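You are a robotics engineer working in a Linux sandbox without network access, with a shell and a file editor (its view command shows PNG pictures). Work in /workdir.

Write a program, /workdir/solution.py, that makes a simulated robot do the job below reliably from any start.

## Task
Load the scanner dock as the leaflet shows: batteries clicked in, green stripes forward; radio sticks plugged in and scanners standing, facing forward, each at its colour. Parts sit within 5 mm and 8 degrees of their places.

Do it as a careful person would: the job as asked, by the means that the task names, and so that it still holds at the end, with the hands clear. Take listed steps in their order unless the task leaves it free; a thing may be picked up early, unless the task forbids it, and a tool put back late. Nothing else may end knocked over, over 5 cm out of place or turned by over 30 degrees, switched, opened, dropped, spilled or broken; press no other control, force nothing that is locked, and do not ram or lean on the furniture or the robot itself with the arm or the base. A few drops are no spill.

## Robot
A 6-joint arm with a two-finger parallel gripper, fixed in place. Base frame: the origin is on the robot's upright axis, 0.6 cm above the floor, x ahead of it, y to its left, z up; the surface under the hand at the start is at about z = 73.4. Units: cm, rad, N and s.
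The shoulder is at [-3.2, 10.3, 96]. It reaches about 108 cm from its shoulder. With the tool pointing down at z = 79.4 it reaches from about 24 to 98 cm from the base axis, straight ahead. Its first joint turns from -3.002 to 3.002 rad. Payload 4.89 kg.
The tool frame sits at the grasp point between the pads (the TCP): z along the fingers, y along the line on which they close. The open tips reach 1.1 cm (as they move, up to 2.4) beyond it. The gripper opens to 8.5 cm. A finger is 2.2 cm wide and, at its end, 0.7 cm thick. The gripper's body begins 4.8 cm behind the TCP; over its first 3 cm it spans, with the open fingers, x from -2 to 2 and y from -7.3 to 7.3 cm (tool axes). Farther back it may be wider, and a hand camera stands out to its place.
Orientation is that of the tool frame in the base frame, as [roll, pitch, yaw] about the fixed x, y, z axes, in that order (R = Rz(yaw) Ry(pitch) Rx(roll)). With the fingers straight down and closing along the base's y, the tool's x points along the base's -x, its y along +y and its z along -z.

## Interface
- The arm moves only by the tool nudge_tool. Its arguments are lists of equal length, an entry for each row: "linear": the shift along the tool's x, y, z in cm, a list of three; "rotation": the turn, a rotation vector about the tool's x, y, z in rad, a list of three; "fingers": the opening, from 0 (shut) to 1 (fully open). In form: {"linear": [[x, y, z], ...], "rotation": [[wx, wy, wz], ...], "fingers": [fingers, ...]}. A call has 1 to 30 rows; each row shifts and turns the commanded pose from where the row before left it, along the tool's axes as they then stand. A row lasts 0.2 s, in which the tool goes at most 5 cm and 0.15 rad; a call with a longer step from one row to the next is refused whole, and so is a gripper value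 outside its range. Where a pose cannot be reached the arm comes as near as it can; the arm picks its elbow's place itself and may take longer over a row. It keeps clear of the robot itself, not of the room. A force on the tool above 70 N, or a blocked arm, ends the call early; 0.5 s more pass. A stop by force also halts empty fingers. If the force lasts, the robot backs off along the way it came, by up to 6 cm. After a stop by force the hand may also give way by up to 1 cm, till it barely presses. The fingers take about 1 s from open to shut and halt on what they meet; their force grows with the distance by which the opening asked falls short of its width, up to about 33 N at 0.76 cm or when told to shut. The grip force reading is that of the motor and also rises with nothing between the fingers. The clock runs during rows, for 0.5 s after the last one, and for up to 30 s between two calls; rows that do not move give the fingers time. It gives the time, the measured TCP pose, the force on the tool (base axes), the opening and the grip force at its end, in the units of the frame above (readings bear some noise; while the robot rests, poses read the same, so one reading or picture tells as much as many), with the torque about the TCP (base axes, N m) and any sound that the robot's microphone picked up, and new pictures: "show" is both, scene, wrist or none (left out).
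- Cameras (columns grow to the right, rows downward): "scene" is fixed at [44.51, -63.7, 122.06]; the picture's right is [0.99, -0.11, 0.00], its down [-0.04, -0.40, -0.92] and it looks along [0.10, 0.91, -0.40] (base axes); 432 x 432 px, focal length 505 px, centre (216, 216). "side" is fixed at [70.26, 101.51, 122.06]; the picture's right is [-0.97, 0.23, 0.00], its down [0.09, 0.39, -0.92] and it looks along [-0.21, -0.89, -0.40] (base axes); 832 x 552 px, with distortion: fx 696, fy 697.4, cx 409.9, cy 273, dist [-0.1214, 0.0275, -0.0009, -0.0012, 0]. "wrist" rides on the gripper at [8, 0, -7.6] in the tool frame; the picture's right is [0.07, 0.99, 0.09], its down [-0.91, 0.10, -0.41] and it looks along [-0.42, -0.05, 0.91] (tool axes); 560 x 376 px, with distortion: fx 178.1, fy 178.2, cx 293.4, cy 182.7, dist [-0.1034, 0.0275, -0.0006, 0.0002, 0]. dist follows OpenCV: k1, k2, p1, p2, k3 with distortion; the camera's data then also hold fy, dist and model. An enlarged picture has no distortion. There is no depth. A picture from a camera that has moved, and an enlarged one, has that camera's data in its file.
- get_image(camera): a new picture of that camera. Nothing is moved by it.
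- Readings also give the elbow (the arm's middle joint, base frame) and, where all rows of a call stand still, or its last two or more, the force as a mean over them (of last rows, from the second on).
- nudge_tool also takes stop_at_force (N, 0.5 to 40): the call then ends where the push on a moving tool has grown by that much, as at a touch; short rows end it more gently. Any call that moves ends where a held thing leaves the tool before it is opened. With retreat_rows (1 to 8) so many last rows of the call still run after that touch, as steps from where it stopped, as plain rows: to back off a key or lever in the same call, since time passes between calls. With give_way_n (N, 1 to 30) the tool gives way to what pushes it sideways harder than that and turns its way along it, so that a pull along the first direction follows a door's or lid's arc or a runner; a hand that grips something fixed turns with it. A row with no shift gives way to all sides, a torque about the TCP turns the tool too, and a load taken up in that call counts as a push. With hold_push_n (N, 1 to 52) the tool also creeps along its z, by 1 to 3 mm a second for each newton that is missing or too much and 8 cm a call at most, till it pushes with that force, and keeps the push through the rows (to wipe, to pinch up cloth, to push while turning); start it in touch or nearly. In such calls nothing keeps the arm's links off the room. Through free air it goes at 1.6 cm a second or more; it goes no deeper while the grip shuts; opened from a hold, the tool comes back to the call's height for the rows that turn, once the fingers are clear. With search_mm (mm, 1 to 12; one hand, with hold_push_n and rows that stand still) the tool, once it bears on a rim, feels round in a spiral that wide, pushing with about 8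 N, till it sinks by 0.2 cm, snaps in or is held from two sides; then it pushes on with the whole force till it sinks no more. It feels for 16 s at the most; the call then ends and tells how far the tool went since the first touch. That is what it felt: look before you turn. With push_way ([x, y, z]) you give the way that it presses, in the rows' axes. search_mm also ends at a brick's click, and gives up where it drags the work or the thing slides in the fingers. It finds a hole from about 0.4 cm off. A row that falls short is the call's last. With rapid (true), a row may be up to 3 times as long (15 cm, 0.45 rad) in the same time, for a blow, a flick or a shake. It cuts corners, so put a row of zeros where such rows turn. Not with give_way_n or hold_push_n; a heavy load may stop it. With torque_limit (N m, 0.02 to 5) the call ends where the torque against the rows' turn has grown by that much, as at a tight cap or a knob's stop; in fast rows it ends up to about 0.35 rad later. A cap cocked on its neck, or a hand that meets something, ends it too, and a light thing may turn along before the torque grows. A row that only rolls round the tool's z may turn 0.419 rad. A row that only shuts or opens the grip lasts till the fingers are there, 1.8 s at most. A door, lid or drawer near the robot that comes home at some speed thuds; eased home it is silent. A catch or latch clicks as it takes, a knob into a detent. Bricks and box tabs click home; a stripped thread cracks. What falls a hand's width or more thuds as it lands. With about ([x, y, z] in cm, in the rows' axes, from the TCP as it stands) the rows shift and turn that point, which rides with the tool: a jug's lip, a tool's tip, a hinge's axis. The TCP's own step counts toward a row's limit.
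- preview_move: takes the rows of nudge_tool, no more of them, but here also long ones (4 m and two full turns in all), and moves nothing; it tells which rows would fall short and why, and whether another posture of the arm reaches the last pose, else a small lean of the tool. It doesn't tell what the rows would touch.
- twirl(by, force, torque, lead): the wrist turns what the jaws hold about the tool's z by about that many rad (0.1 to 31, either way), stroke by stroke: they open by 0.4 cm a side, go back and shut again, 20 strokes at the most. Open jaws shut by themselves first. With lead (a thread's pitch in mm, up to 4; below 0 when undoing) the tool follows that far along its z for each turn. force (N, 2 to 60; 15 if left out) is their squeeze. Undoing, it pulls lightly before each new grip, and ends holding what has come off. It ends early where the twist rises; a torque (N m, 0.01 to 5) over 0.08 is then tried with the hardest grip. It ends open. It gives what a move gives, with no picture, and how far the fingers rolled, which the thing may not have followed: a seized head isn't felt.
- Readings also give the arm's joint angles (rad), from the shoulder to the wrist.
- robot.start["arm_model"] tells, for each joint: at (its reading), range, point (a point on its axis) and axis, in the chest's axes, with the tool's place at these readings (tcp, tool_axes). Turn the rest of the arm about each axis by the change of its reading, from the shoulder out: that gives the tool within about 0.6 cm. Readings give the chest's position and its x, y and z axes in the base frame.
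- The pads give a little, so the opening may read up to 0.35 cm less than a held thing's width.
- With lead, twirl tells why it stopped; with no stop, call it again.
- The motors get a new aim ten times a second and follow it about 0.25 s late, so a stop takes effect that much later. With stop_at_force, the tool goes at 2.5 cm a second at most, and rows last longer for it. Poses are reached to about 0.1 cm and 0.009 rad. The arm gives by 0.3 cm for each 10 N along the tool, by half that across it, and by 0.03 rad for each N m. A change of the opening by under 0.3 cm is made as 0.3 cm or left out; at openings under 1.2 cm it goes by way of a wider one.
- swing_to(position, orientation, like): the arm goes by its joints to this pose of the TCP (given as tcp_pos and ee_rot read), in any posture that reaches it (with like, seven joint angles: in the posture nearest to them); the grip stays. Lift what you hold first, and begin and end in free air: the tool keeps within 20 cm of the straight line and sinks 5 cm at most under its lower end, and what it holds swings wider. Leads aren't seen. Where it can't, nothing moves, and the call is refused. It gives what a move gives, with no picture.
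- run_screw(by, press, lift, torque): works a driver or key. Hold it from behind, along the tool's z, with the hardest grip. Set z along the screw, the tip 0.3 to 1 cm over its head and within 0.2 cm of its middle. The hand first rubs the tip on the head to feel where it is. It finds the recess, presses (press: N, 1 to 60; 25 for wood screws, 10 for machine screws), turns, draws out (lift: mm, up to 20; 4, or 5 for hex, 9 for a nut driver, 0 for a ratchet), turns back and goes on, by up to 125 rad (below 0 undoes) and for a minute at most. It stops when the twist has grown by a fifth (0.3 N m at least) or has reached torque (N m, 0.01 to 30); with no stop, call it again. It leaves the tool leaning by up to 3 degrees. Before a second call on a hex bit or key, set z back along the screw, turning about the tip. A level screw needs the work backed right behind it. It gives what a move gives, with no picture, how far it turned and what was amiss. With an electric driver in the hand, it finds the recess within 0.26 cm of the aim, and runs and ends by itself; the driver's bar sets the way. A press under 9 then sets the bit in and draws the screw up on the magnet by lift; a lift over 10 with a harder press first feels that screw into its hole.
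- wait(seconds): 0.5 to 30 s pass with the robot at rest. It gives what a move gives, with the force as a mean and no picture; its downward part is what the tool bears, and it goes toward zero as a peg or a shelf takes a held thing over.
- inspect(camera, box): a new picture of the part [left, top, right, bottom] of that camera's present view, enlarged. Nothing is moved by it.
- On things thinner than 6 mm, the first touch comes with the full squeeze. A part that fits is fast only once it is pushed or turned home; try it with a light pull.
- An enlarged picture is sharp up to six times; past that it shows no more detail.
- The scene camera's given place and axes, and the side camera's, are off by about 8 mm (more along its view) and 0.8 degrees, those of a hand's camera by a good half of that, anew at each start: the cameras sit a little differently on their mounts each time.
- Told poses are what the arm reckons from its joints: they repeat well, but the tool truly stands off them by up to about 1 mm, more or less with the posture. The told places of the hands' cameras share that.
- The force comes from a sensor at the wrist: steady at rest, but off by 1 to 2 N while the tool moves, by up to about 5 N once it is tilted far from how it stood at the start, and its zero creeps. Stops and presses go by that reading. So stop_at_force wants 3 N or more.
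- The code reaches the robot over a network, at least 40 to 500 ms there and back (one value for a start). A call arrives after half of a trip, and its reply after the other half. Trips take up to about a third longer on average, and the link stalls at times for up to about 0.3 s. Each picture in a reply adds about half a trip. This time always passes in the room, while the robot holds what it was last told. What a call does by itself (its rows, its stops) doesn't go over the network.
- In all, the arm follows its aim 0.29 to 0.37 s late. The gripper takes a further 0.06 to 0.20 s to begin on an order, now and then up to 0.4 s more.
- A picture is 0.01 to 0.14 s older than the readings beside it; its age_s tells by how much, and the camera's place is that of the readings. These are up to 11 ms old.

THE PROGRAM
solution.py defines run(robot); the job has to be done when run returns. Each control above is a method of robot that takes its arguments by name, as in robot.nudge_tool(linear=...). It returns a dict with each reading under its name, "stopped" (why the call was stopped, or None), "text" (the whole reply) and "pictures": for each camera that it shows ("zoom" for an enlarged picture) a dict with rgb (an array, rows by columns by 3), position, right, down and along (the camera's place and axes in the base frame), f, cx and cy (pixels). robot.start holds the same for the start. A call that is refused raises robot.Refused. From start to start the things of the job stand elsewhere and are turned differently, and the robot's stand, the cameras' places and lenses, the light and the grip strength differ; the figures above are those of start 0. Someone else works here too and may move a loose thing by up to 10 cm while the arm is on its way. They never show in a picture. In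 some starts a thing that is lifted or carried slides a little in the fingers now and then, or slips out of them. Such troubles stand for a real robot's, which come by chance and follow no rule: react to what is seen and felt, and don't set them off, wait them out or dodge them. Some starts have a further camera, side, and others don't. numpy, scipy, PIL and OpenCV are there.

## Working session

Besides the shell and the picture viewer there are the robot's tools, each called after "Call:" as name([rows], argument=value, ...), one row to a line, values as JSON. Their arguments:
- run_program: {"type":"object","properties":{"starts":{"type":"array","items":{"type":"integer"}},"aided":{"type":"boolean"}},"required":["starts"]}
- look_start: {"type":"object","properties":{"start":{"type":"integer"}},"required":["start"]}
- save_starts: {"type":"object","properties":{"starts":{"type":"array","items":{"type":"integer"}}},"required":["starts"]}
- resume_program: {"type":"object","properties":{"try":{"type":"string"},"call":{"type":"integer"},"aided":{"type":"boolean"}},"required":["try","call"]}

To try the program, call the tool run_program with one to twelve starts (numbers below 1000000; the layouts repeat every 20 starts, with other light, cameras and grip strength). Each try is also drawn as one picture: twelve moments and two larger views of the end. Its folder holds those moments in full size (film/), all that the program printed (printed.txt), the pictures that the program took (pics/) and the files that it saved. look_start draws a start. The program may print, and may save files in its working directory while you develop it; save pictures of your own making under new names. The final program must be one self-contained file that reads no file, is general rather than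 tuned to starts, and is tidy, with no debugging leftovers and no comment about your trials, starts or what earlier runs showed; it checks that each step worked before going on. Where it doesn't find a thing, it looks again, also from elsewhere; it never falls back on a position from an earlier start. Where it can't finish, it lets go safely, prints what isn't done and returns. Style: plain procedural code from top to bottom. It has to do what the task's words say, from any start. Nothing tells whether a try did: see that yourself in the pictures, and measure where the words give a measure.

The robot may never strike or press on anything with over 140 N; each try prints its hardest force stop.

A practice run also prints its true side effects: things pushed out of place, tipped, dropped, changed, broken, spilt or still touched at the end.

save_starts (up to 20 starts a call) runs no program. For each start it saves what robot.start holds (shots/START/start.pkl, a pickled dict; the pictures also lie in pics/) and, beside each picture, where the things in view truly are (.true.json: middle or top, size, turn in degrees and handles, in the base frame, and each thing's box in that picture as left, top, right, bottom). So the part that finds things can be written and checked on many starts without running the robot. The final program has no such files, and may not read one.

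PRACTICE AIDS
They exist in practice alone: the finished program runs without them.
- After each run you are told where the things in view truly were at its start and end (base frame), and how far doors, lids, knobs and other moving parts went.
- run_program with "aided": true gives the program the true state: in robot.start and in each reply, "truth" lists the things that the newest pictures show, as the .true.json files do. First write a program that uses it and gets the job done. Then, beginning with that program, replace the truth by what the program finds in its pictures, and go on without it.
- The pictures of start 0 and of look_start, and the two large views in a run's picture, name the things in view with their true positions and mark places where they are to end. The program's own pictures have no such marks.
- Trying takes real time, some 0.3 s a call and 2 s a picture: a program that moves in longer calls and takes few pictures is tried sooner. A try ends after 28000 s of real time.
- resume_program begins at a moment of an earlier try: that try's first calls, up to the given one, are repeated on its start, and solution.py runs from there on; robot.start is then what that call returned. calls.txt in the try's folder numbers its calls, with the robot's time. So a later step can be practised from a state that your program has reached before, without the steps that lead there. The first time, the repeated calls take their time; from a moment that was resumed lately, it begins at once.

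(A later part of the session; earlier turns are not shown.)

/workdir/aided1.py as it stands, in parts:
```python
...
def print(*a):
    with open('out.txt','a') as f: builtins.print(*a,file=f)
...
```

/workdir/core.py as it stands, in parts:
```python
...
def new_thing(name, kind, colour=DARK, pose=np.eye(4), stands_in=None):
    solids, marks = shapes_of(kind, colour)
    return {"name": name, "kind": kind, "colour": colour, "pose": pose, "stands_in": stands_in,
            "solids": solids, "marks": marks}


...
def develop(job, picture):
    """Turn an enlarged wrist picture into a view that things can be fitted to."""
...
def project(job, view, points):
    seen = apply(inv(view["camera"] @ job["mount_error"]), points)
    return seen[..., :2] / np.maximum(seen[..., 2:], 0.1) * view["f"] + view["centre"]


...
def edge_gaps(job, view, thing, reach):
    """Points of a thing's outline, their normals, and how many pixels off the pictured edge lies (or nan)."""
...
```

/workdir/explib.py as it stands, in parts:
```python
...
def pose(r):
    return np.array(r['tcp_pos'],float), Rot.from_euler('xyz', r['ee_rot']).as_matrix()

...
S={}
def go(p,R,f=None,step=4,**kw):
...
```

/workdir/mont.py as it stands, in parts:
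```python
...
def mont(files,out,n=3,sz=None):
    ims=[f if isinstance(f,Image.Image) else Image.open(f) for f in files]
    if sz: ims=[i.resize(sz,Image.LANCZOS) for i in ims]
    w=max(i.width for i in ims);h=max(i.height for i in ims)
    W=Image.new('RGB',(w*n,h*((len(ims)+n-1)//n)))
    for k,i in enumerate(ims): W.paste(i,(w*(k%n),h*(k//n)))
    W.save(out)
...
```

```bash
cd /workdir && sed -n 420,900p core.py
```

```text
    edges = np.vstack([outline(thing, eye, soft_edges) for thing in group])
    edges = edges[in_picture(view, project(job, view, edges[:, :3]))]
    edges = edges[~hidden(edges[:, :3], eye, view["tool"], hand_boxes(view["width"] + 0.1))]
    for thing in {**job["things"], **{thing["name"]: thing for thing in group}}.values():
        edges = edges[~hidden(edges[:, :3], eye, thing["pose"], boxes_of(thing, 0.45))]
    pixels = project(job, view, edges[:, :3])
    normals = unit(project(job, view, edges[:, :3] + 0.01 * edges[:, 3:6]) - pixels)[:, ::-1] * (1, -1)
    outward = project(job, view, edges[:, :3] + 0.01 * edges[:, 6:9]) - pixels
    normals[(normals * outward).sum(axis=1) < 0] *= -1
    return edges[:, :3], normals, edges[:, 9].astype(int)


def edge_gaps(job, view, thing, reach):
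    """Points of a thing's outline, their normals, and how many pixels off the pictured edge lies (or nan)."""
    points, normals, colours = visible_edges(job, view, [thing])
    if not len(points):
        return points, normals, np.zeros(0)
    reach = max(3, round(reach * view["f"] / norm(points.mean(axis=0) - view["camera"][:3, 3])))
    steps = np.arange(-reach - 3, reach + 3.1, 0.5)
    grid = project(job, view, points)[:, None] + steps[:, None] * normals[:, None]
    sideways = normals[:, None, ::-1] * (1, -1)
    profile = np.mean([cv2.remap(view["image"], (grid + k * sideways).astype(np.float32), None, cv2.INTER_LINEAR,
                                 borderMode=cv2.BORDER_REPLICATE) for k in (-3, -1.5, 0, 1.5, 3)], axis=0)
    slope = norm(profile[:, 7:-3] - profile[:, 3:-7], axis=2)
    before, here, after = slope[:, :-2], slope[:, 1:-1], slope[:, 2:]
    fit = read_colour(view, grid, colours[:, None])
    inside, outside, steps = fit[:, :-12], fit[:, 12:], steps[6:-6]
    peak = (here >= before) & (here > after) & (here > max(1.5 * view["grain"], 0.02)) & (inside > 0.4)
    merit = peak * np.sqrt(here) * inside * (1 - 0.6 * outside) * np.exp(-(steps / reach) ** 2)
    best = np.arange(len(points)), merit.argmax(axis=1)
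    bend = np.minimum(before[best] - 2 * here[best] + after[best], -1e-6)
    gaps = steps[best[1]] + 0.25 * (before[best] - after[best]) / bend
    return points, normals, np.where(merit[best] > 0, gaps, np.nan)


def support(job, thing, views):
    """The share of a thing's outline that the views bear out."""
    gaps = np.concatenate([edge_gaps(job, view, thing, 0)[2] for view in views])
    return (np.abs(gaps) < 1.6).sum() / (len(gaps) + 4)


def edge_equations(job, view, thing, reach):
    """How each gap shrinks as the thing moves (own axes) and as the camera moves, and the gaps."""
    points, normals, gaps = edge_gaps(job, view, thing, reach)
    found = ~np.isnan(gaps)
    points, normals, gaps = points[found], normals[found], gaps[found]
    camera = view["camera"] @ job["mount_error"]
    seen = apply(inv(camera), points)
    scale = view["f"] / seen[:, 2:]
    pull = np.column_stack([normals, -(normals * seen[:, :2]).sum(axis=1) / seen[:, 2]]) * scale
    own_pull = pull @ camera[:3, :3].T @ thing["pose"][:3, :3]
    lever = (points - middle(thing)) @ thing["pose"][:3, :3]
    return np.column_stack([own_pull, np.cross(lever, own_pull), -pull, -np.cross(seen, pull), gaps, scale])


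def refine(job, thing, views, spread, reach=0.4, mount_spread=(1e-6,) * 6):
    """Fit a thing's pose to the views. The spread says how far it may shift and turn along its own axes."""
    stiffness = 1 / np.square([*spread, *mount_spread])
    pivot, moved = thing["solids"][0]["centre"], np.zeros(12)
    for reach in np.geomspace(reach, 0.06, 7):
        table = np.vstack([edge_equations(job, view, thing, reach) for view in views])
        slopes, gaps, tolerance = table[:, :12], table[:, 12], np.maximum(0.3 * reach * table[:, 13], 0.7)
        step = np.zeros(12)
        for _ in range(8):
            weighted = slopes.T / (1 + ((gaps - slopes @ step) / tolerance) ** 2) / tolerance ** 2
            step = np.linalg.solve(weighted @ slopes + np.diag(stiffness), weighted @ gaps - stiffness * moved)
        moved += step
        set_pose(job, thing, thing["pose"] @ shift(step[:3]) @ turn_about(pivot, step[3:6]))
        job["mount_error"] = job["mount_error"] @ shift(step[6:9]) @ turn(step[9:])
    return support(job, thing, views)


def rough_scores(job, group, views, offsets, slack):
    """How well the views match the group when it is shifted by each offset, give or take the slack."""
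    total, count = np.zeros(len(offsets)), 8
    for view in views:
        points, normals, colours = visible_edges(job, view, group, soft_edges=True)
        margin = normals * max(1.5, slack * view["f"] / norm(middle(group[0]) - view["camera"][:3, 3]))
        pixels = project(job, view, points + offsets[:, None])
        inside, outside = read(view["image"], pixels - margin), read(view["image"], pixels + margin)
        contrast = ramp(norm(inside - outside, axis=2) / (norm(inside, axis=2) + 0.1), 0.03, 0.25)
        total += (contrast * read_colour(view, pixels - margin, colours)).sum(axis=1)
        count += len(points)
    return total / count


def placed(group, change):
    return [dict(thing, pose=change @ thing["pose"]) for thing in group]


def detect(job, group, views, centre, radius, step):
    """Slide and spin a group of things over the area; give the best matches as (score, change of pose)."""
    probes = [(apply(thing["pose"], s["centre"]), s["colour"], s["half"].min())
              for thing in group for s in thing["solids"][:1 if thing["kind"] in POCKETS else None]
              if s["colour"] < GREEN]
    probes.sort(key=lambda probe: -probe[1])
    pivot = probes[0][0]
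    ticks = np.arange(-radius, radius + step / 2, step)
    spots = np.array([(centre[0] + x, centre[1] + y, pivot[2]) for x, y in product(ticks, ticks)])
    masks = [[colour_mask(view, colour, size, centre) for view in views] for _, colour, size in probes]
    for view, mask in zip(views, masks[0]):
        spots = spots[read(mask, project(job, view, spots)) > 0]
    corners = np.vstack([apply(thing["pose"], box_points(boxes_of(thing))) for thing in group])
    turns = int(np.clip(4 * norm((corners - pivot)[:, :2], axis=1).max() / step, 16, 200))
    matches = []
    for yaw in np.linspace(0, 2 * np.pi, turns, endpoint=False):
        spin, left = turn(yaw * Z) @ shift(-pivot), spots
        for (point, _, _), probe_masks in zip(probes[1:], masks[1:]):
            for view, mask in zip(views, probe_masks):
                left = left[read(mask, project(job, view, left + apply(spin, point))) > 0]
        tiles = np.floor(left[:, :2] / 6) @ (1, 1000)
        for tile in np.unique(tiles):
            near = left[tiles == tile]
            seed = near.mean(axis=0)
            scores = rough_scores(job, placed(group, shift(seed) @ spin), views, near - seed, 0.7 * step)
            matches.append((scores.max(), shift(near[scores.argmax()]) @ spin))
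    return sorted(matches, key=lambda match: -match[0])


def colour_mask(view, colour, size, place):
    """Where the view shows the colour, with gaps of about that size filled in."""
    width = 2 * int(1.5 * size * view["f"] / norm(place - view["camera"][:3, 3])) + 1
    mask = (view["colours"][colour] > 0.5).astype(np.uint8)
    mask = cv2.morphologyEx(mask, cv2.MORPH_CLOSE, np.ones((width, width), np.uint8))
    return np.pad(mask[1:-1, 1:-1], 1)


# ---------------------------------------------------------------- finding the dock, tray and holder

FLAT_ON_TABLE = (1, 1, 0.05, 0.002, 0.002, 0.1)
AT_ANY_HEIGHT = (1, 1, 2, 0.001, 0.001, 0.1)


def stocked(job, kind):
    """The ways in which a fixture may be filled, each as a group of things."""
    if kind in job["things"]:
        return [[job["things"][kind], *contents(job, job["things"][kind])]]
    fixture, groups = new_thing(kind, kind, pose=shift(job["table"] * Z)), []
    for colours in ((YELLOW, BLUE), (BLUE, YELLOW))[:1 if kind == "dock" else 2]:
        group = [fixture]
        for part_kind, (home, pockets) in POCKETS.items():
            for number, pocket in enumerate(pockets if home == kind else []):
                colour = DARK if part_kind == "battery" else colours[number]
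                name = f"{COLOUR_NAMES[colour]} {part_kind}" if colour != DARK else f"battery {number + 1}"
                group.append(new_thing(name, part_kind, colour, fixture["pose"] @ shift((*pocket, POCKET_FLOOR)), kind))
        groups.append(group)
    return groups


def find_fixture(job, kind, view, centre):
    """Look for a fixture with its contents in a wide view, and note them if they are there."""
    matches = []
    for group in stocked(job, kind):
        bare = [dict(thing, marks=[]) if thing["kind"] in POCKETS else thing for thing in group]
        matches += [(score, change, group) for score, change in detect(job, bare, [view], centre, 40, 0.5)[:1]]
    if not matches:
        return False
    score, change, group = max(matches, key=lambda match: match[0])
    trial = placed(group, change)
    trial_job = dict(job, things={**job["things"], **{thing["name"]: thing for thing in trial}})
    if score < 0.35 or refine(trial_job, trial[0], [view], FLAT_ON_TABLE if job["calibrated"] else AT_ANY_HEIGHT, 1.0) < 0.5:
        return False
    for thing, found in zip(group, trial):
        thing["pose"] = found["pose"]
        job["things"][thing["name"]] = thing
    return True


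def survey(job, kinds):
    """Look over the table from high up, from one place after another, until these fixtures are found."""
    base, missing = job["arm"]["base"] * (1, 1, 0), list(kinds)
    known = job["things"].get(kinds[0], job["things"].get("dock"))
    first = heading((known["pose"] if known else job["tool"])[:3, 3] - base)
    for radius, swing in product((74, 62), (0, -0.4, 0.4, -0.8, 0.8, -1.2, 1.2, -1.6, 1.6)):
        bearing = np.clip(first, -1.1, 1.1) + swing
        if abs(bearing) < 1.25:
            centre = base + apply(turn(bearing * Z), (radius, 0, job["table"]))
            pose = vantage(job, centre, [bearing + np.pi], 38, pitches=[(54 - radius) / 60])
            view = look_from(job, pose, centre, 25)
            missing = [kind for kind in missing if not find_fixture(job, kind, view, centre)]
            if not missing:
                return
    raise RuntimeError("could not find the " + " and the ".join(missing))


def calibrate(job):
    """View the dock from several sides to learn the table's height and how the camera truly sits."""
    dock = job["things"]["dock"]
    centre = apply(dock["pose"], (0, 0, 4))
    yaw = heading(job["arm"]["base"] - centre)
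    views = [look_from(job, vantage(job, centre, [yaw + swing], height, pitches=[pitch]), centre, 11)
             for swing, height, pitch in ((0, 28, 0), (1.5, 15, 0), (0, 15, -0.5), (0, 12, 0), (-1.7, 15, 0))]
    job["mount_error"] = np.eye(4)
    for reach in (1.2, 0.3):
        refine(job, dock, views, AT_ANY_HEIGHT, reach, mount_spread=(0.5, 0.5, 0.5, 0.01, 0.01, 0.01))
    job["table"] = dock["pose"][2, 3]
    job["calibrated"] = min(support(job, dock, [view]) for view in views) > 0.5


def find_everything(job):
    for _ in range(3):
        survey(job, ["dock"])
        calibrate(job)
        if job["calibrated"]:
            break
    else:
        raise RuntimeError("the views of the dock do not agree")
    survey(job, ["tray", "holder"])
    dock, tray, holder = (job["things"][kind]["pose"][:3, 3] for kind in FIXTURE_SIZES)
    behind = unit(np.cross(holder - tray, Z))
    behind *= np.sign(behind @ (dock - job["arm"]["base"]))
    job["leaflet"] = (dock + 10 * behind, unit(behind - 0.5 * Z))


# ---------------------------------------------------------------- finding a part

def upright(part):
    return part["pose"][2, 2] > 0.98


def fit_part(job, part, views):
    """Fit a part near its noted pose, and settle which way round it is. Tell whether it is there."""
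    trial = dict(part, marks=[] if part["kind"] == "battery" else part["marks"])
    ticks = np.arange(-0.8, 0.81, 0.2)
    offsets = np.array(list(product(ticks, ticks, [0])))
    scores = rough_scores(job, [trial], views, offsets, 0.15) - 0.03 * norm(offsets, axis=1)
    trial["pose"] = shift(offsets[scores.argmax()]) @ trial["pose"]
    spread = (0.3, 0.3, 0.2, 0.02, 0.02, 0.1) if upright(part) else (0.3, 0.3, 0.3, 0.1, 0.1, 0.1)
    refine(job, trial, views, spread)
    flips = {"battery": (0 * Z, Z, X, Y), "stick": (0 * Z, X), "scanner": (0 * Z,)}[part["kind"]]
    turned = [dict(part, pose=trial["pose"] @ turn_about(part["solids"][0]["centre"], np.pi * axis)) for axis in flips]
    trial = max(turned, key=lambda thing: support(job, thing, views))
    if refine(job, trial, views, spread, 0.15) < 0.5:
        return False
    part["pose"] = trial["pose"]
    part["front_known"] = part["kind"] != "battery" or shows_stripe(job, part, views)
    return True


def shows_stripe(job, battery, views):
    rim = battery["marks"][0][:, :3]
    points = apply(battery["pose"], 0.85 * rim + 0.15 * rim.mean(axis=0))
    facing = [view for view in views if apply(inv(battery["pose"]), view["camera"][:3, 3])[1] < -1]
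    return any(read_colour(view, project(job, view, points), GREEN).mean() > 0.5 for view in facing)


def examine(job, part):
    """View a part closely from two sides and measure its pose. Tell whether it is there."""
    point = apply(part["pose"], GRIP_POINTS[part["kind"]])
    inward = heading(job["arm"]["base"] - point)
    if part["kind"] == "scanner":
        yaws, height, side, radius = [inward], 11, 5, 7
    else:
        yaw = heading(part["pose"][:3, 0])
        yaws, height, side, radius = sorted([yaw, yaw + np.pi], key=lambda a: -np.cos(a - inward)), 9, 9, 5
    views = [look_from(job, vantage(job, point, yaws, height, sign * side), point, radius) for sign in (-1, 1)]
    return fit_part(job, part, views)


def find_part(job, part):
    if examine(job, part):
        return
    if part["stands_in"]:
        survey(job, [part["stands_in"]])
        if examine(job, part):
            return
    raise RuntimeError("could not find it")


# ---------------------------------------------------------------- choosing a grip

def overhang(job, pose):
    """How far the hand reaches into the space behind the row of things, where the leaflet leans."""
    if not job["leaflet"]:
        return 0.0
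    foot, normal = job["leaflet"]
    return max(0.0, ((apply(pose, box_points(hand_boxes(4.0)[4:])) - foot) @ normal).max())


def collides(job, part, pose, openings):
    """Whether the hand at this pose would meet the table or any thing but the part."""
    points = apply(pose, np.vstack([box_points(hand_boxes(opening), 5) for opening in openings]))
    if points[:, 2].min() < job["table"] + 0.1:
        return True
    for thing in job["things"].values():
        if thing is not part:
            boxes, local = boxes_of(thing), apply(inv(thing["pose"]), points)[:, None]
            if ((local > boxes[:, 0] - 0.1) & (local < boxes[:, 1] + 0.1)).all(axis=2).any():
                return True
    return False


def grips(part):
    """Ways to hold a part: cost, the tool's pose in the part's frame, and the width between the pads."""
    half = part["solids"][0]["half"]
    for quarter, pitch in product(range(4), np.radians(np.arange(-90, 91, 15))):
        width = 2 * half[1 - quarter % 2]
        if width < FULL_OPENING - 1:
            pose = shift(GRIP_POINTS[part["kind"]]) @ hand_down(quarter * np.pi / 2, pitch)
            cost = 6 * abs(pitch) + 4 * (width > 2 * half[:2].min())
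            yield cost, pose @ shift((1 - finger_reach(width)) * Z), width


def plan(job, part, targets):
    """The easiest grip by which the part can be taken and brought to one of the targets."""
    options = []
    for (grip_cost, grip, width), target in product(grips(part), targets):
        ends = [part["pose"] @ grip, target_pose(job, target) @ grip]
        if all(end[2, 2] < -0.45 and reachable(job, end) and reachable(job, shift(5 * Z) @ end) for end in ends):
            strain = sum(0.1 * posture(job, end)[1] ** 2 + overhang(job, end) + 8 * (1 + end[2, 2]) for end in ends)
            options.append((grip_cost + target["cost"] + strain, grip, width, target, ends))
    for _, grip, width, target, ends in sorted(options, key=lambda option: option[0]):
        for margin in (2.4, 1.2):
            if not any(collides(job, part, end, (width, width + margin)) for end in ends):
                return grip, width, width + margin, target
    raise RuntimeError("there is no way to grip it")


def target_pose(job, target):
    return job["things"][target["fixture"]]["pose"] @ target["place"]


def seat_targets(part):
    """Where a part belongs in the dock. A stick fits either way round."""
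    side = -1 if part["colour"] == YELLOW else 1
    if part["kind"] == "battery":
        places, depth = [shift((part["slot"], 3.2, 3.2))], 2.6
    elif part["kind"] == "stick":
        places, depth = [shift((5.5 * side, -3.6, 2.3)) @ turn(way * np.pi / 2 * Z) for way in (-1, 1)], 0.9
    else:
        places, depth = [shift((12.4 * side, 2.2, 3.2))], 3.4
    return [{"fixture": "dock", "place": place, "depth": depth, "cost": 0, "final": True} for place in places]


def resting_targets(job, part):
    """Where a part can wait for a better grip."""
    if part["kind"] == "scanner":
        seat = seat_targets(part)[0]
        return [dict(seat, place=seat["place"] @ turn(np.pi * Z), cost=12, final=False)]
    return []


# ---------------------------------------------------------------- taking and placing

def pick(job, part, grip, width, opening):
    """Grip the part and draw it straight up."""
    job["opening"] = min(opening, FULL_OPENING)
    travel(job, shift(4.5 * Z) @ part["pose"] @ grip)
    view = look(job, middle(part), part["solids"][0]["half"].max() + 2)
    if refine(job, part, [view], (0.03, 0.03, 0.02, 0.003, 0.003, 0.01), 0.2) < 0.35:
        raise RuntimeError("it is no longer where it was seen")
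    goal = part["pose"] @ grip
    if feel_towards(job, goal, 10) and norm(job["tool"][:3, 3] - goal[:3, 3]) > 0.4:
        raise RuntimeError("the fingers met something on the way down")
    set_fingers(job, 0.0)
    if abs(job["width"] - width) > 0.45:
        set_fingers(job, opening)
        raise RuntimeError("the fingers did not close on it properly")
    part["in_hand"], part["gripped_width"] = between_pads(part, inv(job["tool"]) @ part["pose"]), job["width"]
    job["held"] = part
    move(job, shift(5 * Z) @ job["tool"], pace=1.5)


def between_pads(part, in_hand):
    """The nearest pose in which the part lies flat and centred between the pads."""
    axis = in_hand[:3, np.abs(in_hand[1, :3]).argmax()]
    centre = apply(in_hand, part["solids"][0]["centre"])
    return shift(-centre[1] * Y) @ turn_about(centre, np.cross(axis * np.sign(axis[1]), Y)) @ in_hand


def check_grip(job):
    """Measure how the part now sits in the fingers, as it may have slid. Give the view."""
    part, tool = job["held"], job["tool"]
    view = look(job, middle(part), part["solids"][0]["half"].max() + 2)
    slides = np.array(list(product(np.arange(-0.4, 0.41, 0.1), [0], np.arange(-1.0, 2.01, 0.1))))
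    offsets, options = slides[:, :1] * tool[:3, 0] - slides[:, 2:] * Z, []
    for angle in np.radians((0, -3, 3, -6, 6, -10, 10, -15, 15)):
        swing = turn_about(apply(part["pose"], GRIP_POINTS[part["kind"]]), angle * tool[:3, 1])
        scores = rough_scores(job, placed([part], swing), [view], offsets, 0.08)
        scores -= np.abs(slides) @ (0.15, 0, 0.02) + 0.5 * abs(angle)
        options.append((scores.max(), shift(offsets[scores.argmax()]) @ swing))
    to_own_axes = np.abs(part["in_hand"][:3, :3].T)
    spread = (*(to_own_axes @ (0.04, 0.05, 0.3)), *(to_own_axes @ (0.003, 0.015, 0.003)))
    trials = [dict(part), *placed([part], max(options, key=lambda option: option[0])[1])]
    shares = [refine(job, trial, [view], spread, 0.2) for trial in trials]
    if max(shares) > 0.35:
        part["pose"] = trials[int(shares[1] > shares[0] + 0.03)]["pose"]
        part["in_hand"] = inv(tool) @ part["pose"]
    return view


def hover(job, target):
    """Bring the held part over the target, and measure both afresh from there."""
    part, fixture = job["held"], job["things"][target["fixture"]]
    for _ in range(3):
        goal = target_pose(job, target)
        aside = -4 * goal[:3, 1] if part["kind"] == "battery" else 0 * Z
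        travel(job, shift((target["depth"] + 3) * Z + aside) @ goal @ inv(part["in_hand"]))
        close = check_grip(job)
        wide = look(job, (goal[:3, 3] + middle(fixture)) / 2, 9)
        trial = dict(fixture, name="trial")
        if refine(dict(job, things={**job["things"], fixture["name"]: trial}), trial, [wide, close], FLAT_ON_TABLE) > 0.55:
            set_pose(job, fixture, trial["pose"])
            return
        survey(job, [target["fixture"]])
    raise RuntimeError("lost sight of the " + target["fixture"])


def height_over(job, target):
    return job["held"]["pose"][2, 3] - target_pose(job, target)[2, 3]


def push(job, forces):
    """Press straight down, harder step by step, until a click is heard."""
    for force in forces:
        reply = run_rows(job, [job["tool"]] * 4, hold_push_n=force, push_way=(-job["tool"][2, :3]).tolist())
        if any(sound in str(reply.get("heard")) for sound in ("snap", "click")):
            return True
    return False


def insert(job, target):
    """Lower the held part into the target. Where it catches on the rim, lift it and try beside that."""
    part, depth = job["held"], target["depth"]
    clicks = target["final"] and part["kind"] != "scanner"
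    nudge = {"stick": 0.09, "battery": 0.15, "scanner": 0.25}[part["kind"]]
    for along, across in ((0, 0), (0, 0), (1, 0), (-1, 0), (0, 1), (0, -1), (2, 0), (-2, 0), (0, 2), (0, -2)):
        sideways = job["tool"][:3, 1]
        aim = shift(nudge * (along * np.cross(Z, sideways) + across * sideways)) @ target_pose(job, target)
        goal = aim @ inv(part["in_hand"])
        if height_over(job, target) > depth + 2:
            move(job, shift((depth + 2) * Z) @ goal)
        for _ in range(3):
            start = shift((depth + 0.7) * Z) @ goal
            move(job, start, pace=1.0)
            if norm((job["tool"] - start)[:2, 3]) < 0.03:
                break
        feel_towards(job, shift(-0.4 * Z) @ goal, 6)
        if clicks and push(job, [12]):
            return True
        if height_over(job, target) > (depth - 0.33 if clicks else 0.25):
            check_grip(job)
        if height_over(job, target) < (depth - 0.33 if clicks else 0.25):
            return clicks and job["tool"][2, 2] < -0.95 and push(job, (20, 28, 36, 44, 50))
    raise RuntimeError("it would not go in")


def let_go(job, opening):
    """Take the load off the part, open the fingers and rise clear of it."""
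    job["held"] = None
    set_fingers(job, opening)
    move(job, shift(5 * Z) @ job["tool"], pace=1.5)


def seat_error(job, part):
    """How far a part is from its seat: distance and angle."""
    errors = [inv(target_pose(job, target)) @ part["pose"] for target in seat_targets(part)]
    return min(((norm(error[:3, 3]), norm(rotation_of(error))) for error in errors), key=lambda error: error[1])


def is_seated(job, part):
    distance, angle = seat_error(job, part)
    return distance < 0.3 and angle < np.radians(6) and part["front_known"]


def load(job, part):
    """Bring one part to its seat. Tell whether it was seen to sit there."""
    for _ in range(6):
        try:
            find_part(job, part)
            if is_seated(job, part):
                return True
            targets = resting_targets(job, part) + (seat_targets(part) if part["front_known"] else [])
            grip, width, opening, target = plan(job, part, targets)
            home = part["pose"], part["stands_in"]
            try:
                part["stands_in"] = None
                pick(job, part, grip, width, opening)
                hover(job, target)
                part["clicked"] = insert(job, target)
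            except RuntimeError:
```

```bash
cd /workdir && cat dev.py; cat mont.py
```

```text
# ======== dev wrapper
import pickle as _pk, time as _time, traceback as _tb
_D={'pics':[], 'truth':{}, 'job':None,'t':0}
def _log(*a):
    with open('out.txt','a') as f: print('%6.1f'%_D['t'],*a,file=f)
_KNOWN=('t:','tcp_pos','ee_rot','ft_force','mean force','wrist_torque','width','grip_force','joint','elbow','chest')
_TN={'dock':'scanner dock','tray':'battery holder','holder':'scanner holder','yellow stick':'yellow radio stick','blue stick':'blue radio stick','yellow scanner':'yellow stocktake scanner','blue scanner':'blue stocktake scanner'}
_TC={'dock':(0,0,3.3),'tray':(0,0,1.3),'holder':(0,0,1.7),'stick':(0,0,2.45),'battery':(0,0,3.3),'scanner':(0,-2.08,7.95)}
def _err(th):
    c=apply(th['pose'],_TC[th['kind']]); s='%s yaw %.1f tilt %.1f'%(np.round(c,2),np.degrees(heading(th['pose'][:3,0])),np.degrees(np.arccos(min(1,th['pose'][2,2]))))
    ts=[t for t in _D['truth'] if t['name']==_TN.get(th['name'],'scanner battery')]
    if not ts: return s
    t=min(ts,key=lambda t:norm(c-t['centre']))
    return s+' ERR %s yaw %.1f truetilt %s'%(np.round(c-t['centre'],2),(np.degrees(heading(th['pose'][:3,0]))-t['yaw']+180)%360-180,t['tilt'])
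def _wrap(name,after=None,before=None):
    f=globals()[name]
    def g(*a,**k):
        if before: before(*a,**k)
        r=f(*a,**k)
        if after: after(r,*a,**k)
        return r
    globals()[name]=g
def _snapshot(job):
    j={k:v for k,v in job.items() if k not in('robot','lens','things','held')}
    j['things']={n:{k:v for k,v in t.items() if k not in('solids','marks')} for n,t in job['things'].items()}
    j['held']=job['held']['name'] if job['held'] else None
    return j
def _a_rows(r,job,poses,**k):
    _D['t']=r['t']
    x=[('TOUCH' if 'as much as was asked' in l else l) for l in r['text'].split('\n') if not l.startswith(_KNOWN)]
    if x or 'hold_push_n' in k: _log('      rows',{a:b for a,b in k.items() if a!='push_way'},r['tcp_pos'],r['ft_force'],r['width'],x, 'h=%.2f'%height_over(job,_D['target']) if job['held'] and 'target' in _D else '')
_wrap('run_rows',_a_rows)
_wrap('develop',lambda r,job,p:_D['pics'].append((p,_snapshot(job),_D['truth'])))
_wrap('refine',lambda r,job,th,views,*a,**k:_D.setdefault('sup',[]).append(round(float(r),2)))
def _sup(): return 'pic%d sup%s'%(len(_D['pics'])-1,_D.pop('sup',[]))
_wrap('detect',lambda r,job,g,*a:_D.setdefault('det',[]).append(round(float(r[0][0]),2) if r else None))
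_wrap('find_fixture',lambda r,job,kind,*a:_log('find',kind,r,_D.pop('det',[]),_sup(),_err(job['things'][kind]) if r else ''))
_wrap('calibrate',lambda r,job:_log('calib',job['calibrated'],_sup(),np.round(job['mount_error'][:3,3],2),np.round(rotation_of(job['mount_error']),4),_err(job['things']['dock'])))
_wrap('examine',lambda r,job,p:_log('examine',p['name'],r,p.get('front_known'),_sup(),_err(p),'seat %.2f %.3f'%seat_error(job,p)))
_wrap('plan',lambda r,job,p,t:_log('   plan pitch %.0f width %.1f open %.1f'%(np.degrees(np.arcsin(np.clip(r[0][2,0],-1,1))),r[1],r[2]),r[3]['fixture'],r[3]['final'],[np.round([*posture(job,e),overhang(job,e)],1).tolist() for e in (p['pose']@r[0],target_pose(job,r[3])@r[0])]))
def _ih(p): return '%s %s'%(np.round(p['in_hand'][:3,3],2),np.round(np.degrees(p['in_hand'][:2,2]),1))
_wrap('pick',lambda r,job,p,*a:_log('   picked',_sup(),job['width'],_ih(p)))
_wrap('check_grip',lambda r,job:_log('   grip',_sup(),_ih(job['held']),_err(job['held'])))
_wrap('hover',lambda r,job,t:_log('   hover',_sup(),_err(job['things'][t['fixture']]) if t['fixture'] in job['things'] else ''),lambda job,t:_D.update(target=t))
_wrap('insert',lambda r,job,t:_log('   inserted',r))
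_run=run
def run(robot):
    class R:
        start=robot.start; Refused=robot.Refused
        def __getattr__(s,n):
            def f(**k):
                r=getattr(robot,n)(**k)
                if r.get('truth'): _D['truth']=r['truth']
                return r
            return f
    t=_time.process_time()
    try: _run(R())
    except Exception: _log(_tb.format_exc()); print('CRASH')
    _log('cpu',_time.process_time()-t)
    _pk.dump(_D['pics'],open('views.pkl','wb'))
import sys
from PIL import Image
def mont(files,out,n=3,sz=None):
    ims=[f if isinstance(f,Image.Image) else Image.open(f) for f in files]
    if sz: ims=[i.resize(sz,Image.LANCZOS) for i in ims]
    w=max(i.width for i in ims);h=max(i.height for i in ims)
    W=Image.new('RGB',(w*n,h*((len(ims)+n-1)//n)))
    for k,i in enumerate(ims): W.paste(i,(w*(k%n),h*(k//n)))
    W.save(out)
if __name__=='__main__':
    mont(sys.argv[3:],sys.argv[1],int(sys.argv[2]))
```

```bash
cd /workdir && sed -n 895,930p core.py; ls runs/008_start3 runs/008_start3/film; nproc
```

```text
            try:
                part["stands_in"] = None
                pick(job, part, grip, width, opening)
                hover(job, target)
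                part["clicked"] = insert(job, target)
            except RuntimeError:
                if not job["held"]:
                    part["pose"], part["stands_in"] = home
                raise
            part["pose"], part["stands_in"] = target_pose(job, target), target["fixture"]
            let_go(job, opening)
        except RuntimeError as trouble:
            print(f"{part['name']}: {trouble}")
            if job["held"]:
                return False
            job["opening"] = FULL_OPENING
    return False


def run(robot):
    start = robot.start
    lens, tool = start["pictures"]["wrist"], tool_pose(start)
    job = {"robot": robot, "arm": arm_dimensions(start), "tool": tool, "width": start["width"],
           "opening": FULL_OPENING, "held": None, "lens": lens, "white": white_of(lens["rgb"]),
           "mount": inv(tool) @ camera_pose(lens), "mount_error": np.eye(4), "calibrated": False,
           "table": ROUGH_TABLE_HEIGHT, "things": {}, "leaflet": None}
    find_everything(job)
    for kind in POCKETS:
        parts = [thing for thing in job["things"].values() if thing["kind"] == kind]
        parts.sort(key=lambda part: norm(middle(part) - job["arm"]["base"]))
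        for part, slot in zip(parts, (0, -5.4, 5.4)):
            part["slot"] = slot
            print(part["name"], "done" if load(job, part) else "NOT DONE")
runs/008_start3:
calls.txt
film
film.png
out.txt
pics
printed.txt
solution.py
views.pkl

runs/008_start3/film:
00_0s.png
01_24s.png
02_51s.png
03_92s.png
04_116s.png
05_148s.png
06_185s.png
07_229s.png
08_289s.png
09_410s.png
10_509s.png
11_611s.png
2
```

View /workdir/start0/pics/000_side.png

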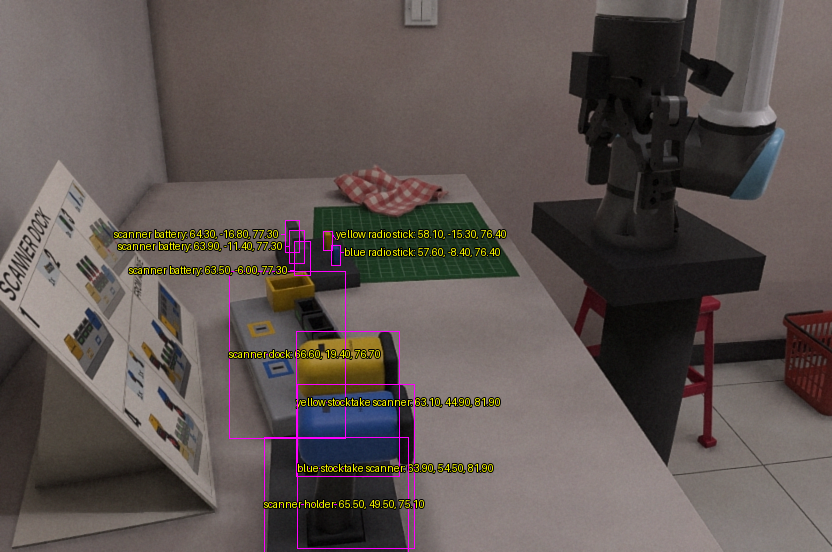

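```bash
cd /workdir && cat > vw.py <<'EOF'
# offline viewer for views.pkl
import pickle, sys, numpy as np, cv2, importlib
from PIL import Image
import core as C
from mont import mont
def load(run): return pickle.load(open(f'runs/{run}/views.pkl','rb'))
def mkjob(snap):
    job=dict(snap); job['things']={}
    for n,t in snap['things'].items():
        th=C.new_thing(n,t['kind'],t['colour']); th.update(t); job['things'][n]=th
    job['held']=job['things'].get(snap['held']) if snap['held'] else None
    return job
def mkview(P,i):
    return C.develop(mkjob(P[i][1]),P[i][0])
def overlay(job,view,rgb,things,label=''):
    im=np.ascontiguousarray(rgb).copy()
    for th in things:
        pts,nr,gaps=C.edge_gaps(job,view,th,0)
        if len(pts)==0: continue
        px=C.project(job,view,pts)
        for p,g in zip(px,gaps):
            col=(255,0,0) if np.isnan(g) else (0,255,0) if abs(g)<1.6 else (255,0,255)
            cv2.circle(im,(int(round(p[0])),int(round(p[1]))),1,col,-1)
    cv2.putText(im,label,(4,16),cv2.FONT_HERSHEY_SIMPLEX,0.5,(255,0,0),1)
    return Image.fromarray(im)
if __name__=='__main__':
    P=load(sys.argv[1]); ims=[]
    for a in sys.argv[2:]:
        i,*j=map(int,a.split(':')); j=j[0] if j else min(i+1,len(P)-1)
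        if j<0: ims.append(overlay(None,None,P[i][0]['rgb'],[],str(i))); continue
        job=mkjob(P[j][1]); ims.append(overlay(job,mkview(P,i),P[i][0]['rgb'],job['things'].values(),str(i)))
    mont(ims,'v.png',min(len(ims),2 if len(ims)<=4 else 3))
EOF
python vw.py 008_start3 11:13 12:13 28:30 29:30 60:61 62:63
```

```text
(no output)
```

View /workdir/v.png

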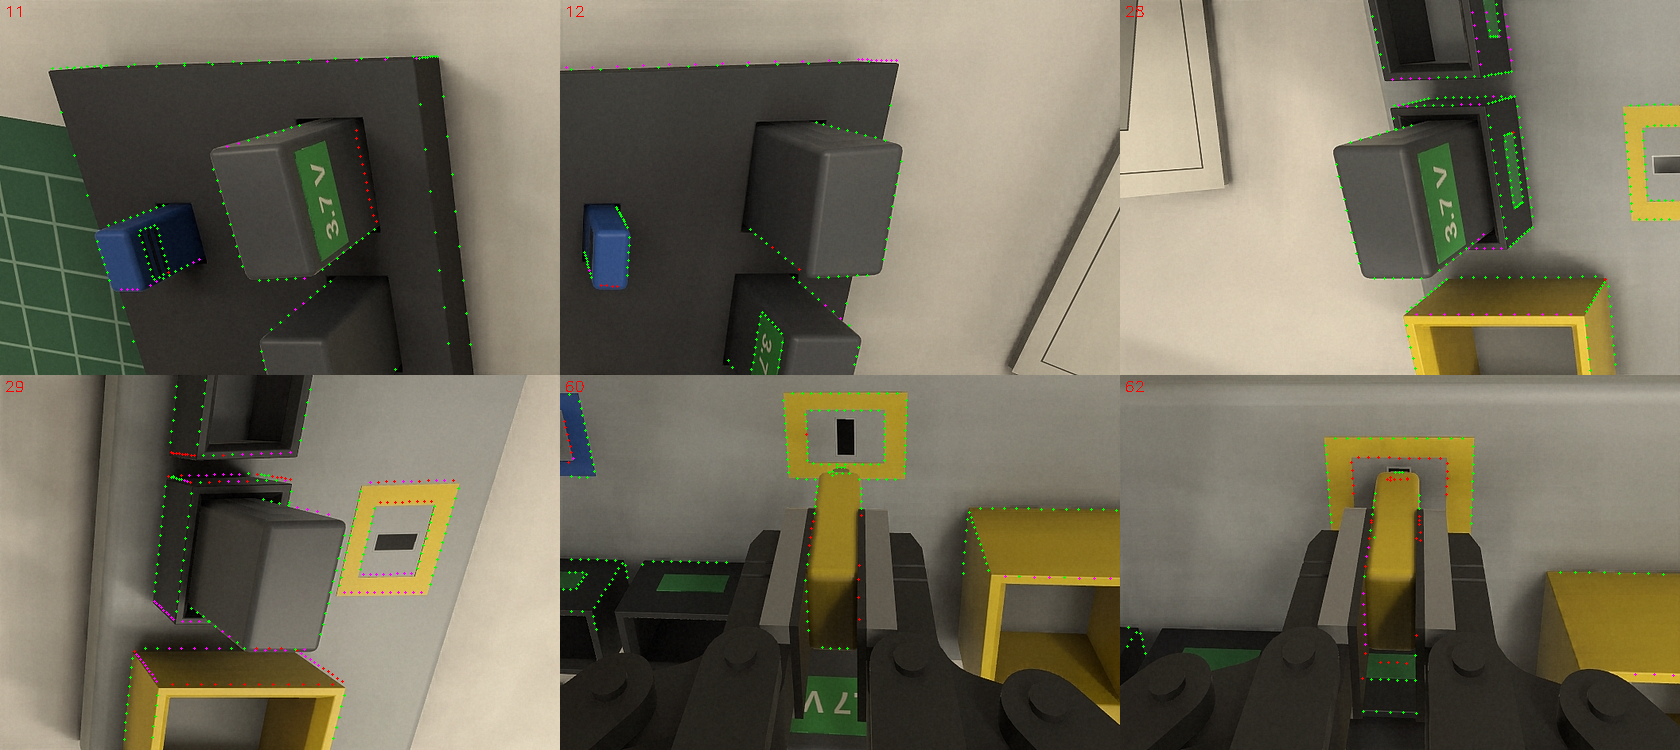

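```bash
cd /workdir && grep -n "" runs/008_start3/calls.txt | awk '{print substr($0,1,200)}' | sed -n 1,3p; grep -E " 4(3[5-9]|4[0-6])\.[0-9]" runs/008_start3/calls.txt | cut -c1-260; cat explib.py | head -60
```

```text
1:1 1.6 s nudge_tool
2:2 3.4 s nudge_tool
3:3 3.9 s inspect
228 435.1 s nudge_tool
229 436.7 s nudge_tool
230 437.3 s inspect
231 438.1 s inspect
232 440.0 s nudge_tool
233 441.6 s nudge_tool
234 443.5 s nudge_tool
235 445.5 s nudge_tool
236 446.0 s inspect
import numpy as np, pickle, cv2
from scipy.spatial.transform import Rotation as Rot

def pose(r):
    return np.array(r['tcp_pos'],float), Rot.from_euler('xyz', r['ee_rot']).as_matrix()

def down(yaw, tilt=0.0):
    x=np.array([np.cos(yaw),np.sin(yaw),0]); z=np.array([0,0,-1.]); y=np.cross(z,x)
    return np.stack([x,y,z],1)@Rot.from_rotvec([0,tilt,0]).as_matrix()

S={}
def go(p,R,f=None,step=4,**kw):
    robot=S['robot']
    if f is None: f=S.get('f',1.0)
    S['f']=f
    p0,R0=pose(S['r'])
    rv=Rot.from_matrix(R0.T@R).as_rotvec(); d=p-p0
    n=int(max(1,np.ceil(np.linalg.norm(d)/step),np.ceil(np.linalg.norm(rv)/0.13)))
    lin=[];Rc=R0
    for i in range(n):
        lin.append((Rc.T@d/n).tolist()); Rc=Rc@Rot.from_rotvec(rv/n).as_matrix()
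    r=S['r']=robot.nudge_tool(linear=lin,rotation=[(rv/n).tolist()]*n,fingers=[f]*n,**kw)
    if r['stopped']: print('go',np.round(p,2),r['tcp_pos'],r['ft_force'],r['width'],r['stopped'],r.get('sound',''))
    return r
def grip(f,n=3):
    S['f']=f
    r=S['r']=S['robot'].nudge_tool(linear=[[0,0,0]]*n,rotation=[[0,0,0]]*n,fingers=[f]*n)
    print('grip',r['tcp_pos'],r['ft_force'],r['width'],r['grip_force'],r['stopped'])
def begin(robot):
    S['robot']=robot; S['r']=robot.start; S['log']=[]
    p,R=pose(robot.start); w=robot.start['pictures']['wrist']
    S['cp']=R.T@(w['position']-p); S['cR']=R.T@np.stack([w['right'],w['down'],w['along']],1); S['w']=w
    T={}
    for t in robot.start['truth']: T.setdefault(t['name'],[]).append(t)
    return T
def zoom(tag,P,rad,cam='wrist'):
    if cam=='wrist':
        p,R=pose(S['r']); c=p+R@S['cp']; Rc=R@S['cR']; w=S['w']
    else:
        w=S['robot'].start['pictures'][cam]; c=w['position']; Rc=np.stack([w['right'],w['down'],w['along']],1)
    q=Rc.T@(np.array(P)-c); x=q[:2]/q[2]; r2=x@x; k=w.get('dist',[0,0])
    u=x*(1+k[0]*r2+k[1]*r2*r2)*w['f']+[w['cx'],w['cy']]
    H,W=w['rgb'].shape[:2]
    h=rad/q[2]*w['f']; 
    box=[max(0,u[0]-h*W/H),max(0,u[1]-h),min(W,u[0]+h*W/H),min(H,u[1]+h)]
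    try:
        a=S['robot'].inspect(camera=cam,box=[int(round(b)) for b in box])
    except S['robot'].Refused as e:
        print('refused',tag,e); return
    S['log'].append((tag,cam,{k:v for k,v in S['r'].items() if k!='pictures'},a))
def camat(target,dist,yaw,tilt):
    R=down(yaw,tilt); Rc=R@S['cR']
    return np.array(target)-Rc[:,2]*dist-R@S['cp'],R
def end():
    pickle.dump((S['robot'].start,S['log']),open('log.pkl','wb'))
```

```bash
cd /workdir && cp explib.py solution.py && cat >> solution.py <<'EOF'

def run(robot):
    S['robot']=robot; S['r']=robot.start; S['f']=0.0
    p0,R=pose(robot.start); f=open('out.txt','w')
    print(p0,R,file=f)
    import io,contextlib
    for ax in (0,1):
      for d in np.arange(-0.3,0.31,0.05):
        p=p0+d*R[:,ax]
        with contextlib.redirect_stdout(io.StringIO()):
            q=pose(S['r'])[0]; go(np.array([q[0],q[1],p0[2]]),R)
            go(p,R); go(p,R)
            a=pose(S['r'])[0]
            r=go(p-[0,0,1.3],R,stop_at_force=4)
        r2=S['r']=robot.nudge_tool(linear=[[0,0,0]]*4,rotation=[[0,0,0]]*4,fingers=[0]*4,hold_push_n=7)
        print(ax,'%.2f'%d,np.round((a-p0)@R,2),'touch',np.round((pose(r)[0]-p0)@R,2),np.round(np.array(r['ft_force'])@R,1),bool(r['stopped']),'push',np.round((pose(r2)[0]-p0)@R,2),np.round(np.array(r2['ft_force'])@R,1),np.round(np.array(r2['wrist_torque'])@R,3),r2.get('heard'),file=f)
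    print(r2['text'],file=f)
EOF
```

```text
(no output)
```

Call:
resume_program(try="008_start3", call=233)

```text
start 3: the program ran to its end; ended at 652 s after 130 calls; force stops 0; side effects: wj stick yellow is still touched; picture: runs/009_start3/film.png
truly, at the start (base frame, cm): scanner dock middle [69.3, 12.9, 77.7], turned -78.0 degrees; yellow stocktake scanner middle [72.3, 38.6, 82.9], turned -97.0 degrees; blue stocktake scanner middle [73.5, 48.1, 82.9], turned -97.0 degrees; scanner battery middle [71.5, -12.1, 78.3], turned 101.0 degrees; scanner battery middle [72.2, -17.4, 78.3], turned -83.0 degrees; scanner battery middle [72.9, -22.8, 78.3], turned 97.0 degrees; yellow radio stick middle [66.7, -21.7, 77.4], turned 97.0 degrees; blue radio stick middle [65.8, -14.7, 77.4], turned 97.0 degrees; battery holder middle [69.2, -17.8, 75.7], turned -83.0 degrees
truly, at the end (base frame, cm): scanner dock middle [69.3, 12.9, 77.7], turned -78.0 degrees; yellow stocktake scanner middle [72.3, 38.6, 82.9], turned -97.0 degrees; blue stocktake scanner middle [73.5, 48.1, 82.9], turned -97.0 degrees; scanner battery middle [71.4, -12.1, 78.3], turned 100.0 degrees; scanner battery middle [71.3, 18.9, 80.9], turned -78.0 degrees; scanner battery middle [72.8, -22.8, 78.3], turned 97.0 degrees; yellow radio stick middle [64.6, 17.8, 80.0], turned -168.0 degrees; blue radio stick middle [66.9, 6.8, 79.2], turned -168.0 degrees; scanner holder middle [74.9, 43.1, 76.1], turned -97.0 degrees; scanner dock leaflet middle [93.1, 1.9, 87.7], turned -89.0 degrees; battery holder middle [69.1, -17.8, 75.7], turned -83.0 degrees
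```

```bash
cd /workdir && cat runs/009_start3/out.txt
```

```text
[64.68 17.49 83.16] [[-0.97884423 -0.20416894 -0.01337956]
 [-0.20412736  0.97893437 -0.00441708]
 [ 0.01399954 -0.0015925  -0.99990073]]
0 -0.30 [-0.37 -0.03 -0.03] touch [-0.29  0.03  0.69] [ 0.1  0.2 -0.5] True push [-0.29  0.03  0.69] [ 2.3  0.5 -6.9] [ 0.02   0.004 -0.01 ] None
0 -0.25 [-0.3   0.01 -0.  ] touch [-0.25  0.07  0.71] [-0.1  0.4 -0. ] True push [-0.25  0.07  0.71] [ 2.1  0.4 -6.7] [ 0.021  0.045 -0.01 ] None
0 -0.20 [-0.24 -0.09  0.01] touch [-0.26  0.05  0.71] [ 0.2 -0.8  0. ] True push [-0.25  0.05  0.71] [ 2.4 -0.1 -6.7] [-0.061 -0.002 -0.011] None
0 -0.15 [-0.19 -0.04  0.02] touch [-0.11  0.07  0.78] [ 0.1 -0.2 -0.3] True push [-0.11  0.07  0.78] [ 2.2 -0.2 -7.1] [-0.096  0.021 -0.001] None
0 -0.10 [-0.09 -0.09 -0.02] touch [-0.14  0.04  0.77] [1.1 0.3 0. ] True push [-0.12  0.02  0.77] [ 2.3  0.6 -6.7] [0.049 0.01  0.001] None
0 -0.05 [-0.05 -0.02 -0.07] touch [-0.08  0.02  0.81] [ 0.   0.4 -0. ] True push [-0.08  0.02  0.81] [ 2.3  0.8 -6.7] [ 0.041 -0.002 -0.009] None
0 -0.00 [-0.01  0.01  0.03] touch [-0.02  0.04  0.79] [ 0.1  0.8 -0.3] True push [-0.01  0.02  0.97] [ 1.1  3.9 -5.8] [-0.152  0.091 -0.002] None
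0 0.05 [ 0.07 -0.06  0.04] touch [-0.02  0.06  0.88] [-0.  -0.3 -0.5] True push [0.   0.03 0.93] [ 0.3  1.7 -6.9] [-0.116  0.068 -0.012] None
0 0.10 [ 0.09 -0.    0.07] touch [0.02 0.03 0.82] [-0.1 -0.4 -0.2] True push [0.03 0.02 0.91] [-1.2 -1.  -5.4] [0.033 0.038 0.   ] None
0 0.15 [0.18 0.03 0.02] touch [0.1  0.01 0.77] [-0.3  1.7 -0.3] True push [0.09 0.01 0.91] [-1.4  2.  -3. ] [-0.278 -0.089  0.006] None
0 0.20 [ 0.21 -0.02 -0.01] touch [ 0.23 -0.02  0.73] [-0.  -0.4 -0.2] True push [ 0.22 -0.01  0.73] [ 2.  -0.  -6.6] [-0.04   0.094 -0.011] None
0 0.25 [ 0.24 -0.02  0.01] touch [0.28 0.03 0.74] [ 0.4 -0.2 -0.4] True push [0.27 0.03 0.74] [ 2.2  0.2 -7.4] [-0.005  0.071 -0.   ] None
0 0.30 [ 0.36 -0.01  0.06] touch [0.33 0.   0.74] [ 0.2  0.6 -0.2] True push [ 0.32 -0.    0.74] [ 2.1  0.8 -6.8] [ 0.055  0.083 -0.019] None
1 -0.30 [ 0.02 -0.29 -0.04] touch [-0.02 -0.3   0.75] [-0.1 -0.2 -0.1] True push [-0.02 -0.3   0.75] [ 2.  -0.2 -6.6] [-0.069  0.037  0.009] None
1 -0.25 [-0.07 -0.22 -0.04] touch [-0.04 -0.29  0.75] [0. 0. 0.] True push [-0.04 -0.29  0.75] [ 1.9  0.2 -6.6] [-0.042  0.053 -0.001] None
1 -0.20 [-0.05 -0.23 -0.06] touch [ 0.06 -0.26  0.74] [ 0.6  0.6 -0.2] True push [ 0.06 -0.26  0.74] [ 2.1  0.9 -6.6] [ 0.076  0.026 -0.009] None
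1 -0.15 [-0.06 -0.17  0.04] touch [-0.09 -0.07  0.85] [ 0.5  2.7 -0.2] True push [-0.06  0.    0.99] [ 0.1  2.4 -5.1] [-0.128  0.024 -0.012] None
1 -0.10 [-0.08 -0.06 -0.02] touch [-0.04 -0.01  0.87] [0.9 3.1 0.6] True push [-0.02 -0.01  0.97] [ 2.4  2.1 -6.9] [-0.186 -0.039 -0.003] None
1 -0.05 [ 0.01 -0.02 -0.05] touch [-0.05  0.03  0.9 ] [ 0.6  0.  -0.3] True push [-0.02  0.02  0.98] [ 0.4  1.8 -6.3] [-0.118  0.077 -0.012] None
1 -0.00 [-0.12  0.    0.01] touch [-0.04  0.01  0.96] [ 0.2  0.4 -0.1] True push [-0.05  0.01  1.04] [ 0.9  1.7 -6.1] [-0.127 -0.078  0.008] None
1 0.05 [-0.07  0.08 -0.01] touch [-0.04  0.08  0.98] [0.3 1.1 0.1] True push [-0.05  0.08  1.01] [ 2.8  0.9 -6.5] [ 0.031 -0.096 -0.029] None
1 0.10 [0.01 0.05 0.05] touch [-0.02  0.03  0.92] [ 0.1 -0.1 -0.6] True push [0.01 0.06 0.99] [ 0.8 -0.3 -6.5] [ 0.174 -0.097 -0.017] None
1 0.15 [-0.05  0.13  0.01] touch [-0.01  0.09  0.83] [ 0.3 -0.5  0.8] True push [-0.06  0.06  0.95] [ 1.1 -2.8 -5.3] [ 0.193 -0.042 -0.017] None
1 0.20 [ 0.04  0.25 -0.01] touch [-0.06  0.05  0.88] [-0.4 -3.4  0.3] True push [-0.06  0.06  1.01] [-0.  -4.  -5.8] [ 0.265 -0.098  0.014] None
1 0.25 [ 0.02  0.25 -0.  ] touch [-0.02  0.11  0.82] [ 0.2 -3.2  0.2] True push [-0.07  0.09  1.  ] [ 1.5 -3.7 -5.6] [ 0.218 -0.016  0.003] None
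1 0.30 [ 0.03  0.27 -0.  ] touch [-0.07  0.34  0.78] [ 0.2 -0.2 -1.2] True push [-0.06  0.33  0.78] [ 2.8  0.  -7.4] [-0.037 -0.069 -0.01 ] None
t: 652.2
tcp_pos: [64.66, 17.82, 82.38]
ee_rot: [-3.134, -0.014, -2.937]
ft_force: [-2.6, -0.5, 7.4]
mean force: [-2.04, -0.36, 6.79]
wrist_torque: [0.05, -0.06, 0.01]
width: 1.07
grip_force: 43.0
joint angles: [0.079, 0.518, 0.0, 1.785, 2.29, 1.58, -0.127]
elbow: [26.89, 2.31, 132.9]
joints allow a turn about the tool's z of: [3.142, -2.793]
chest position: [0.0, -0.01, 96.01]
chest axes: [[1.0, 0.0, 0.0002], [0.0, 1.0, 0.0], [-0.0002, 0.0, 1.0]]
```

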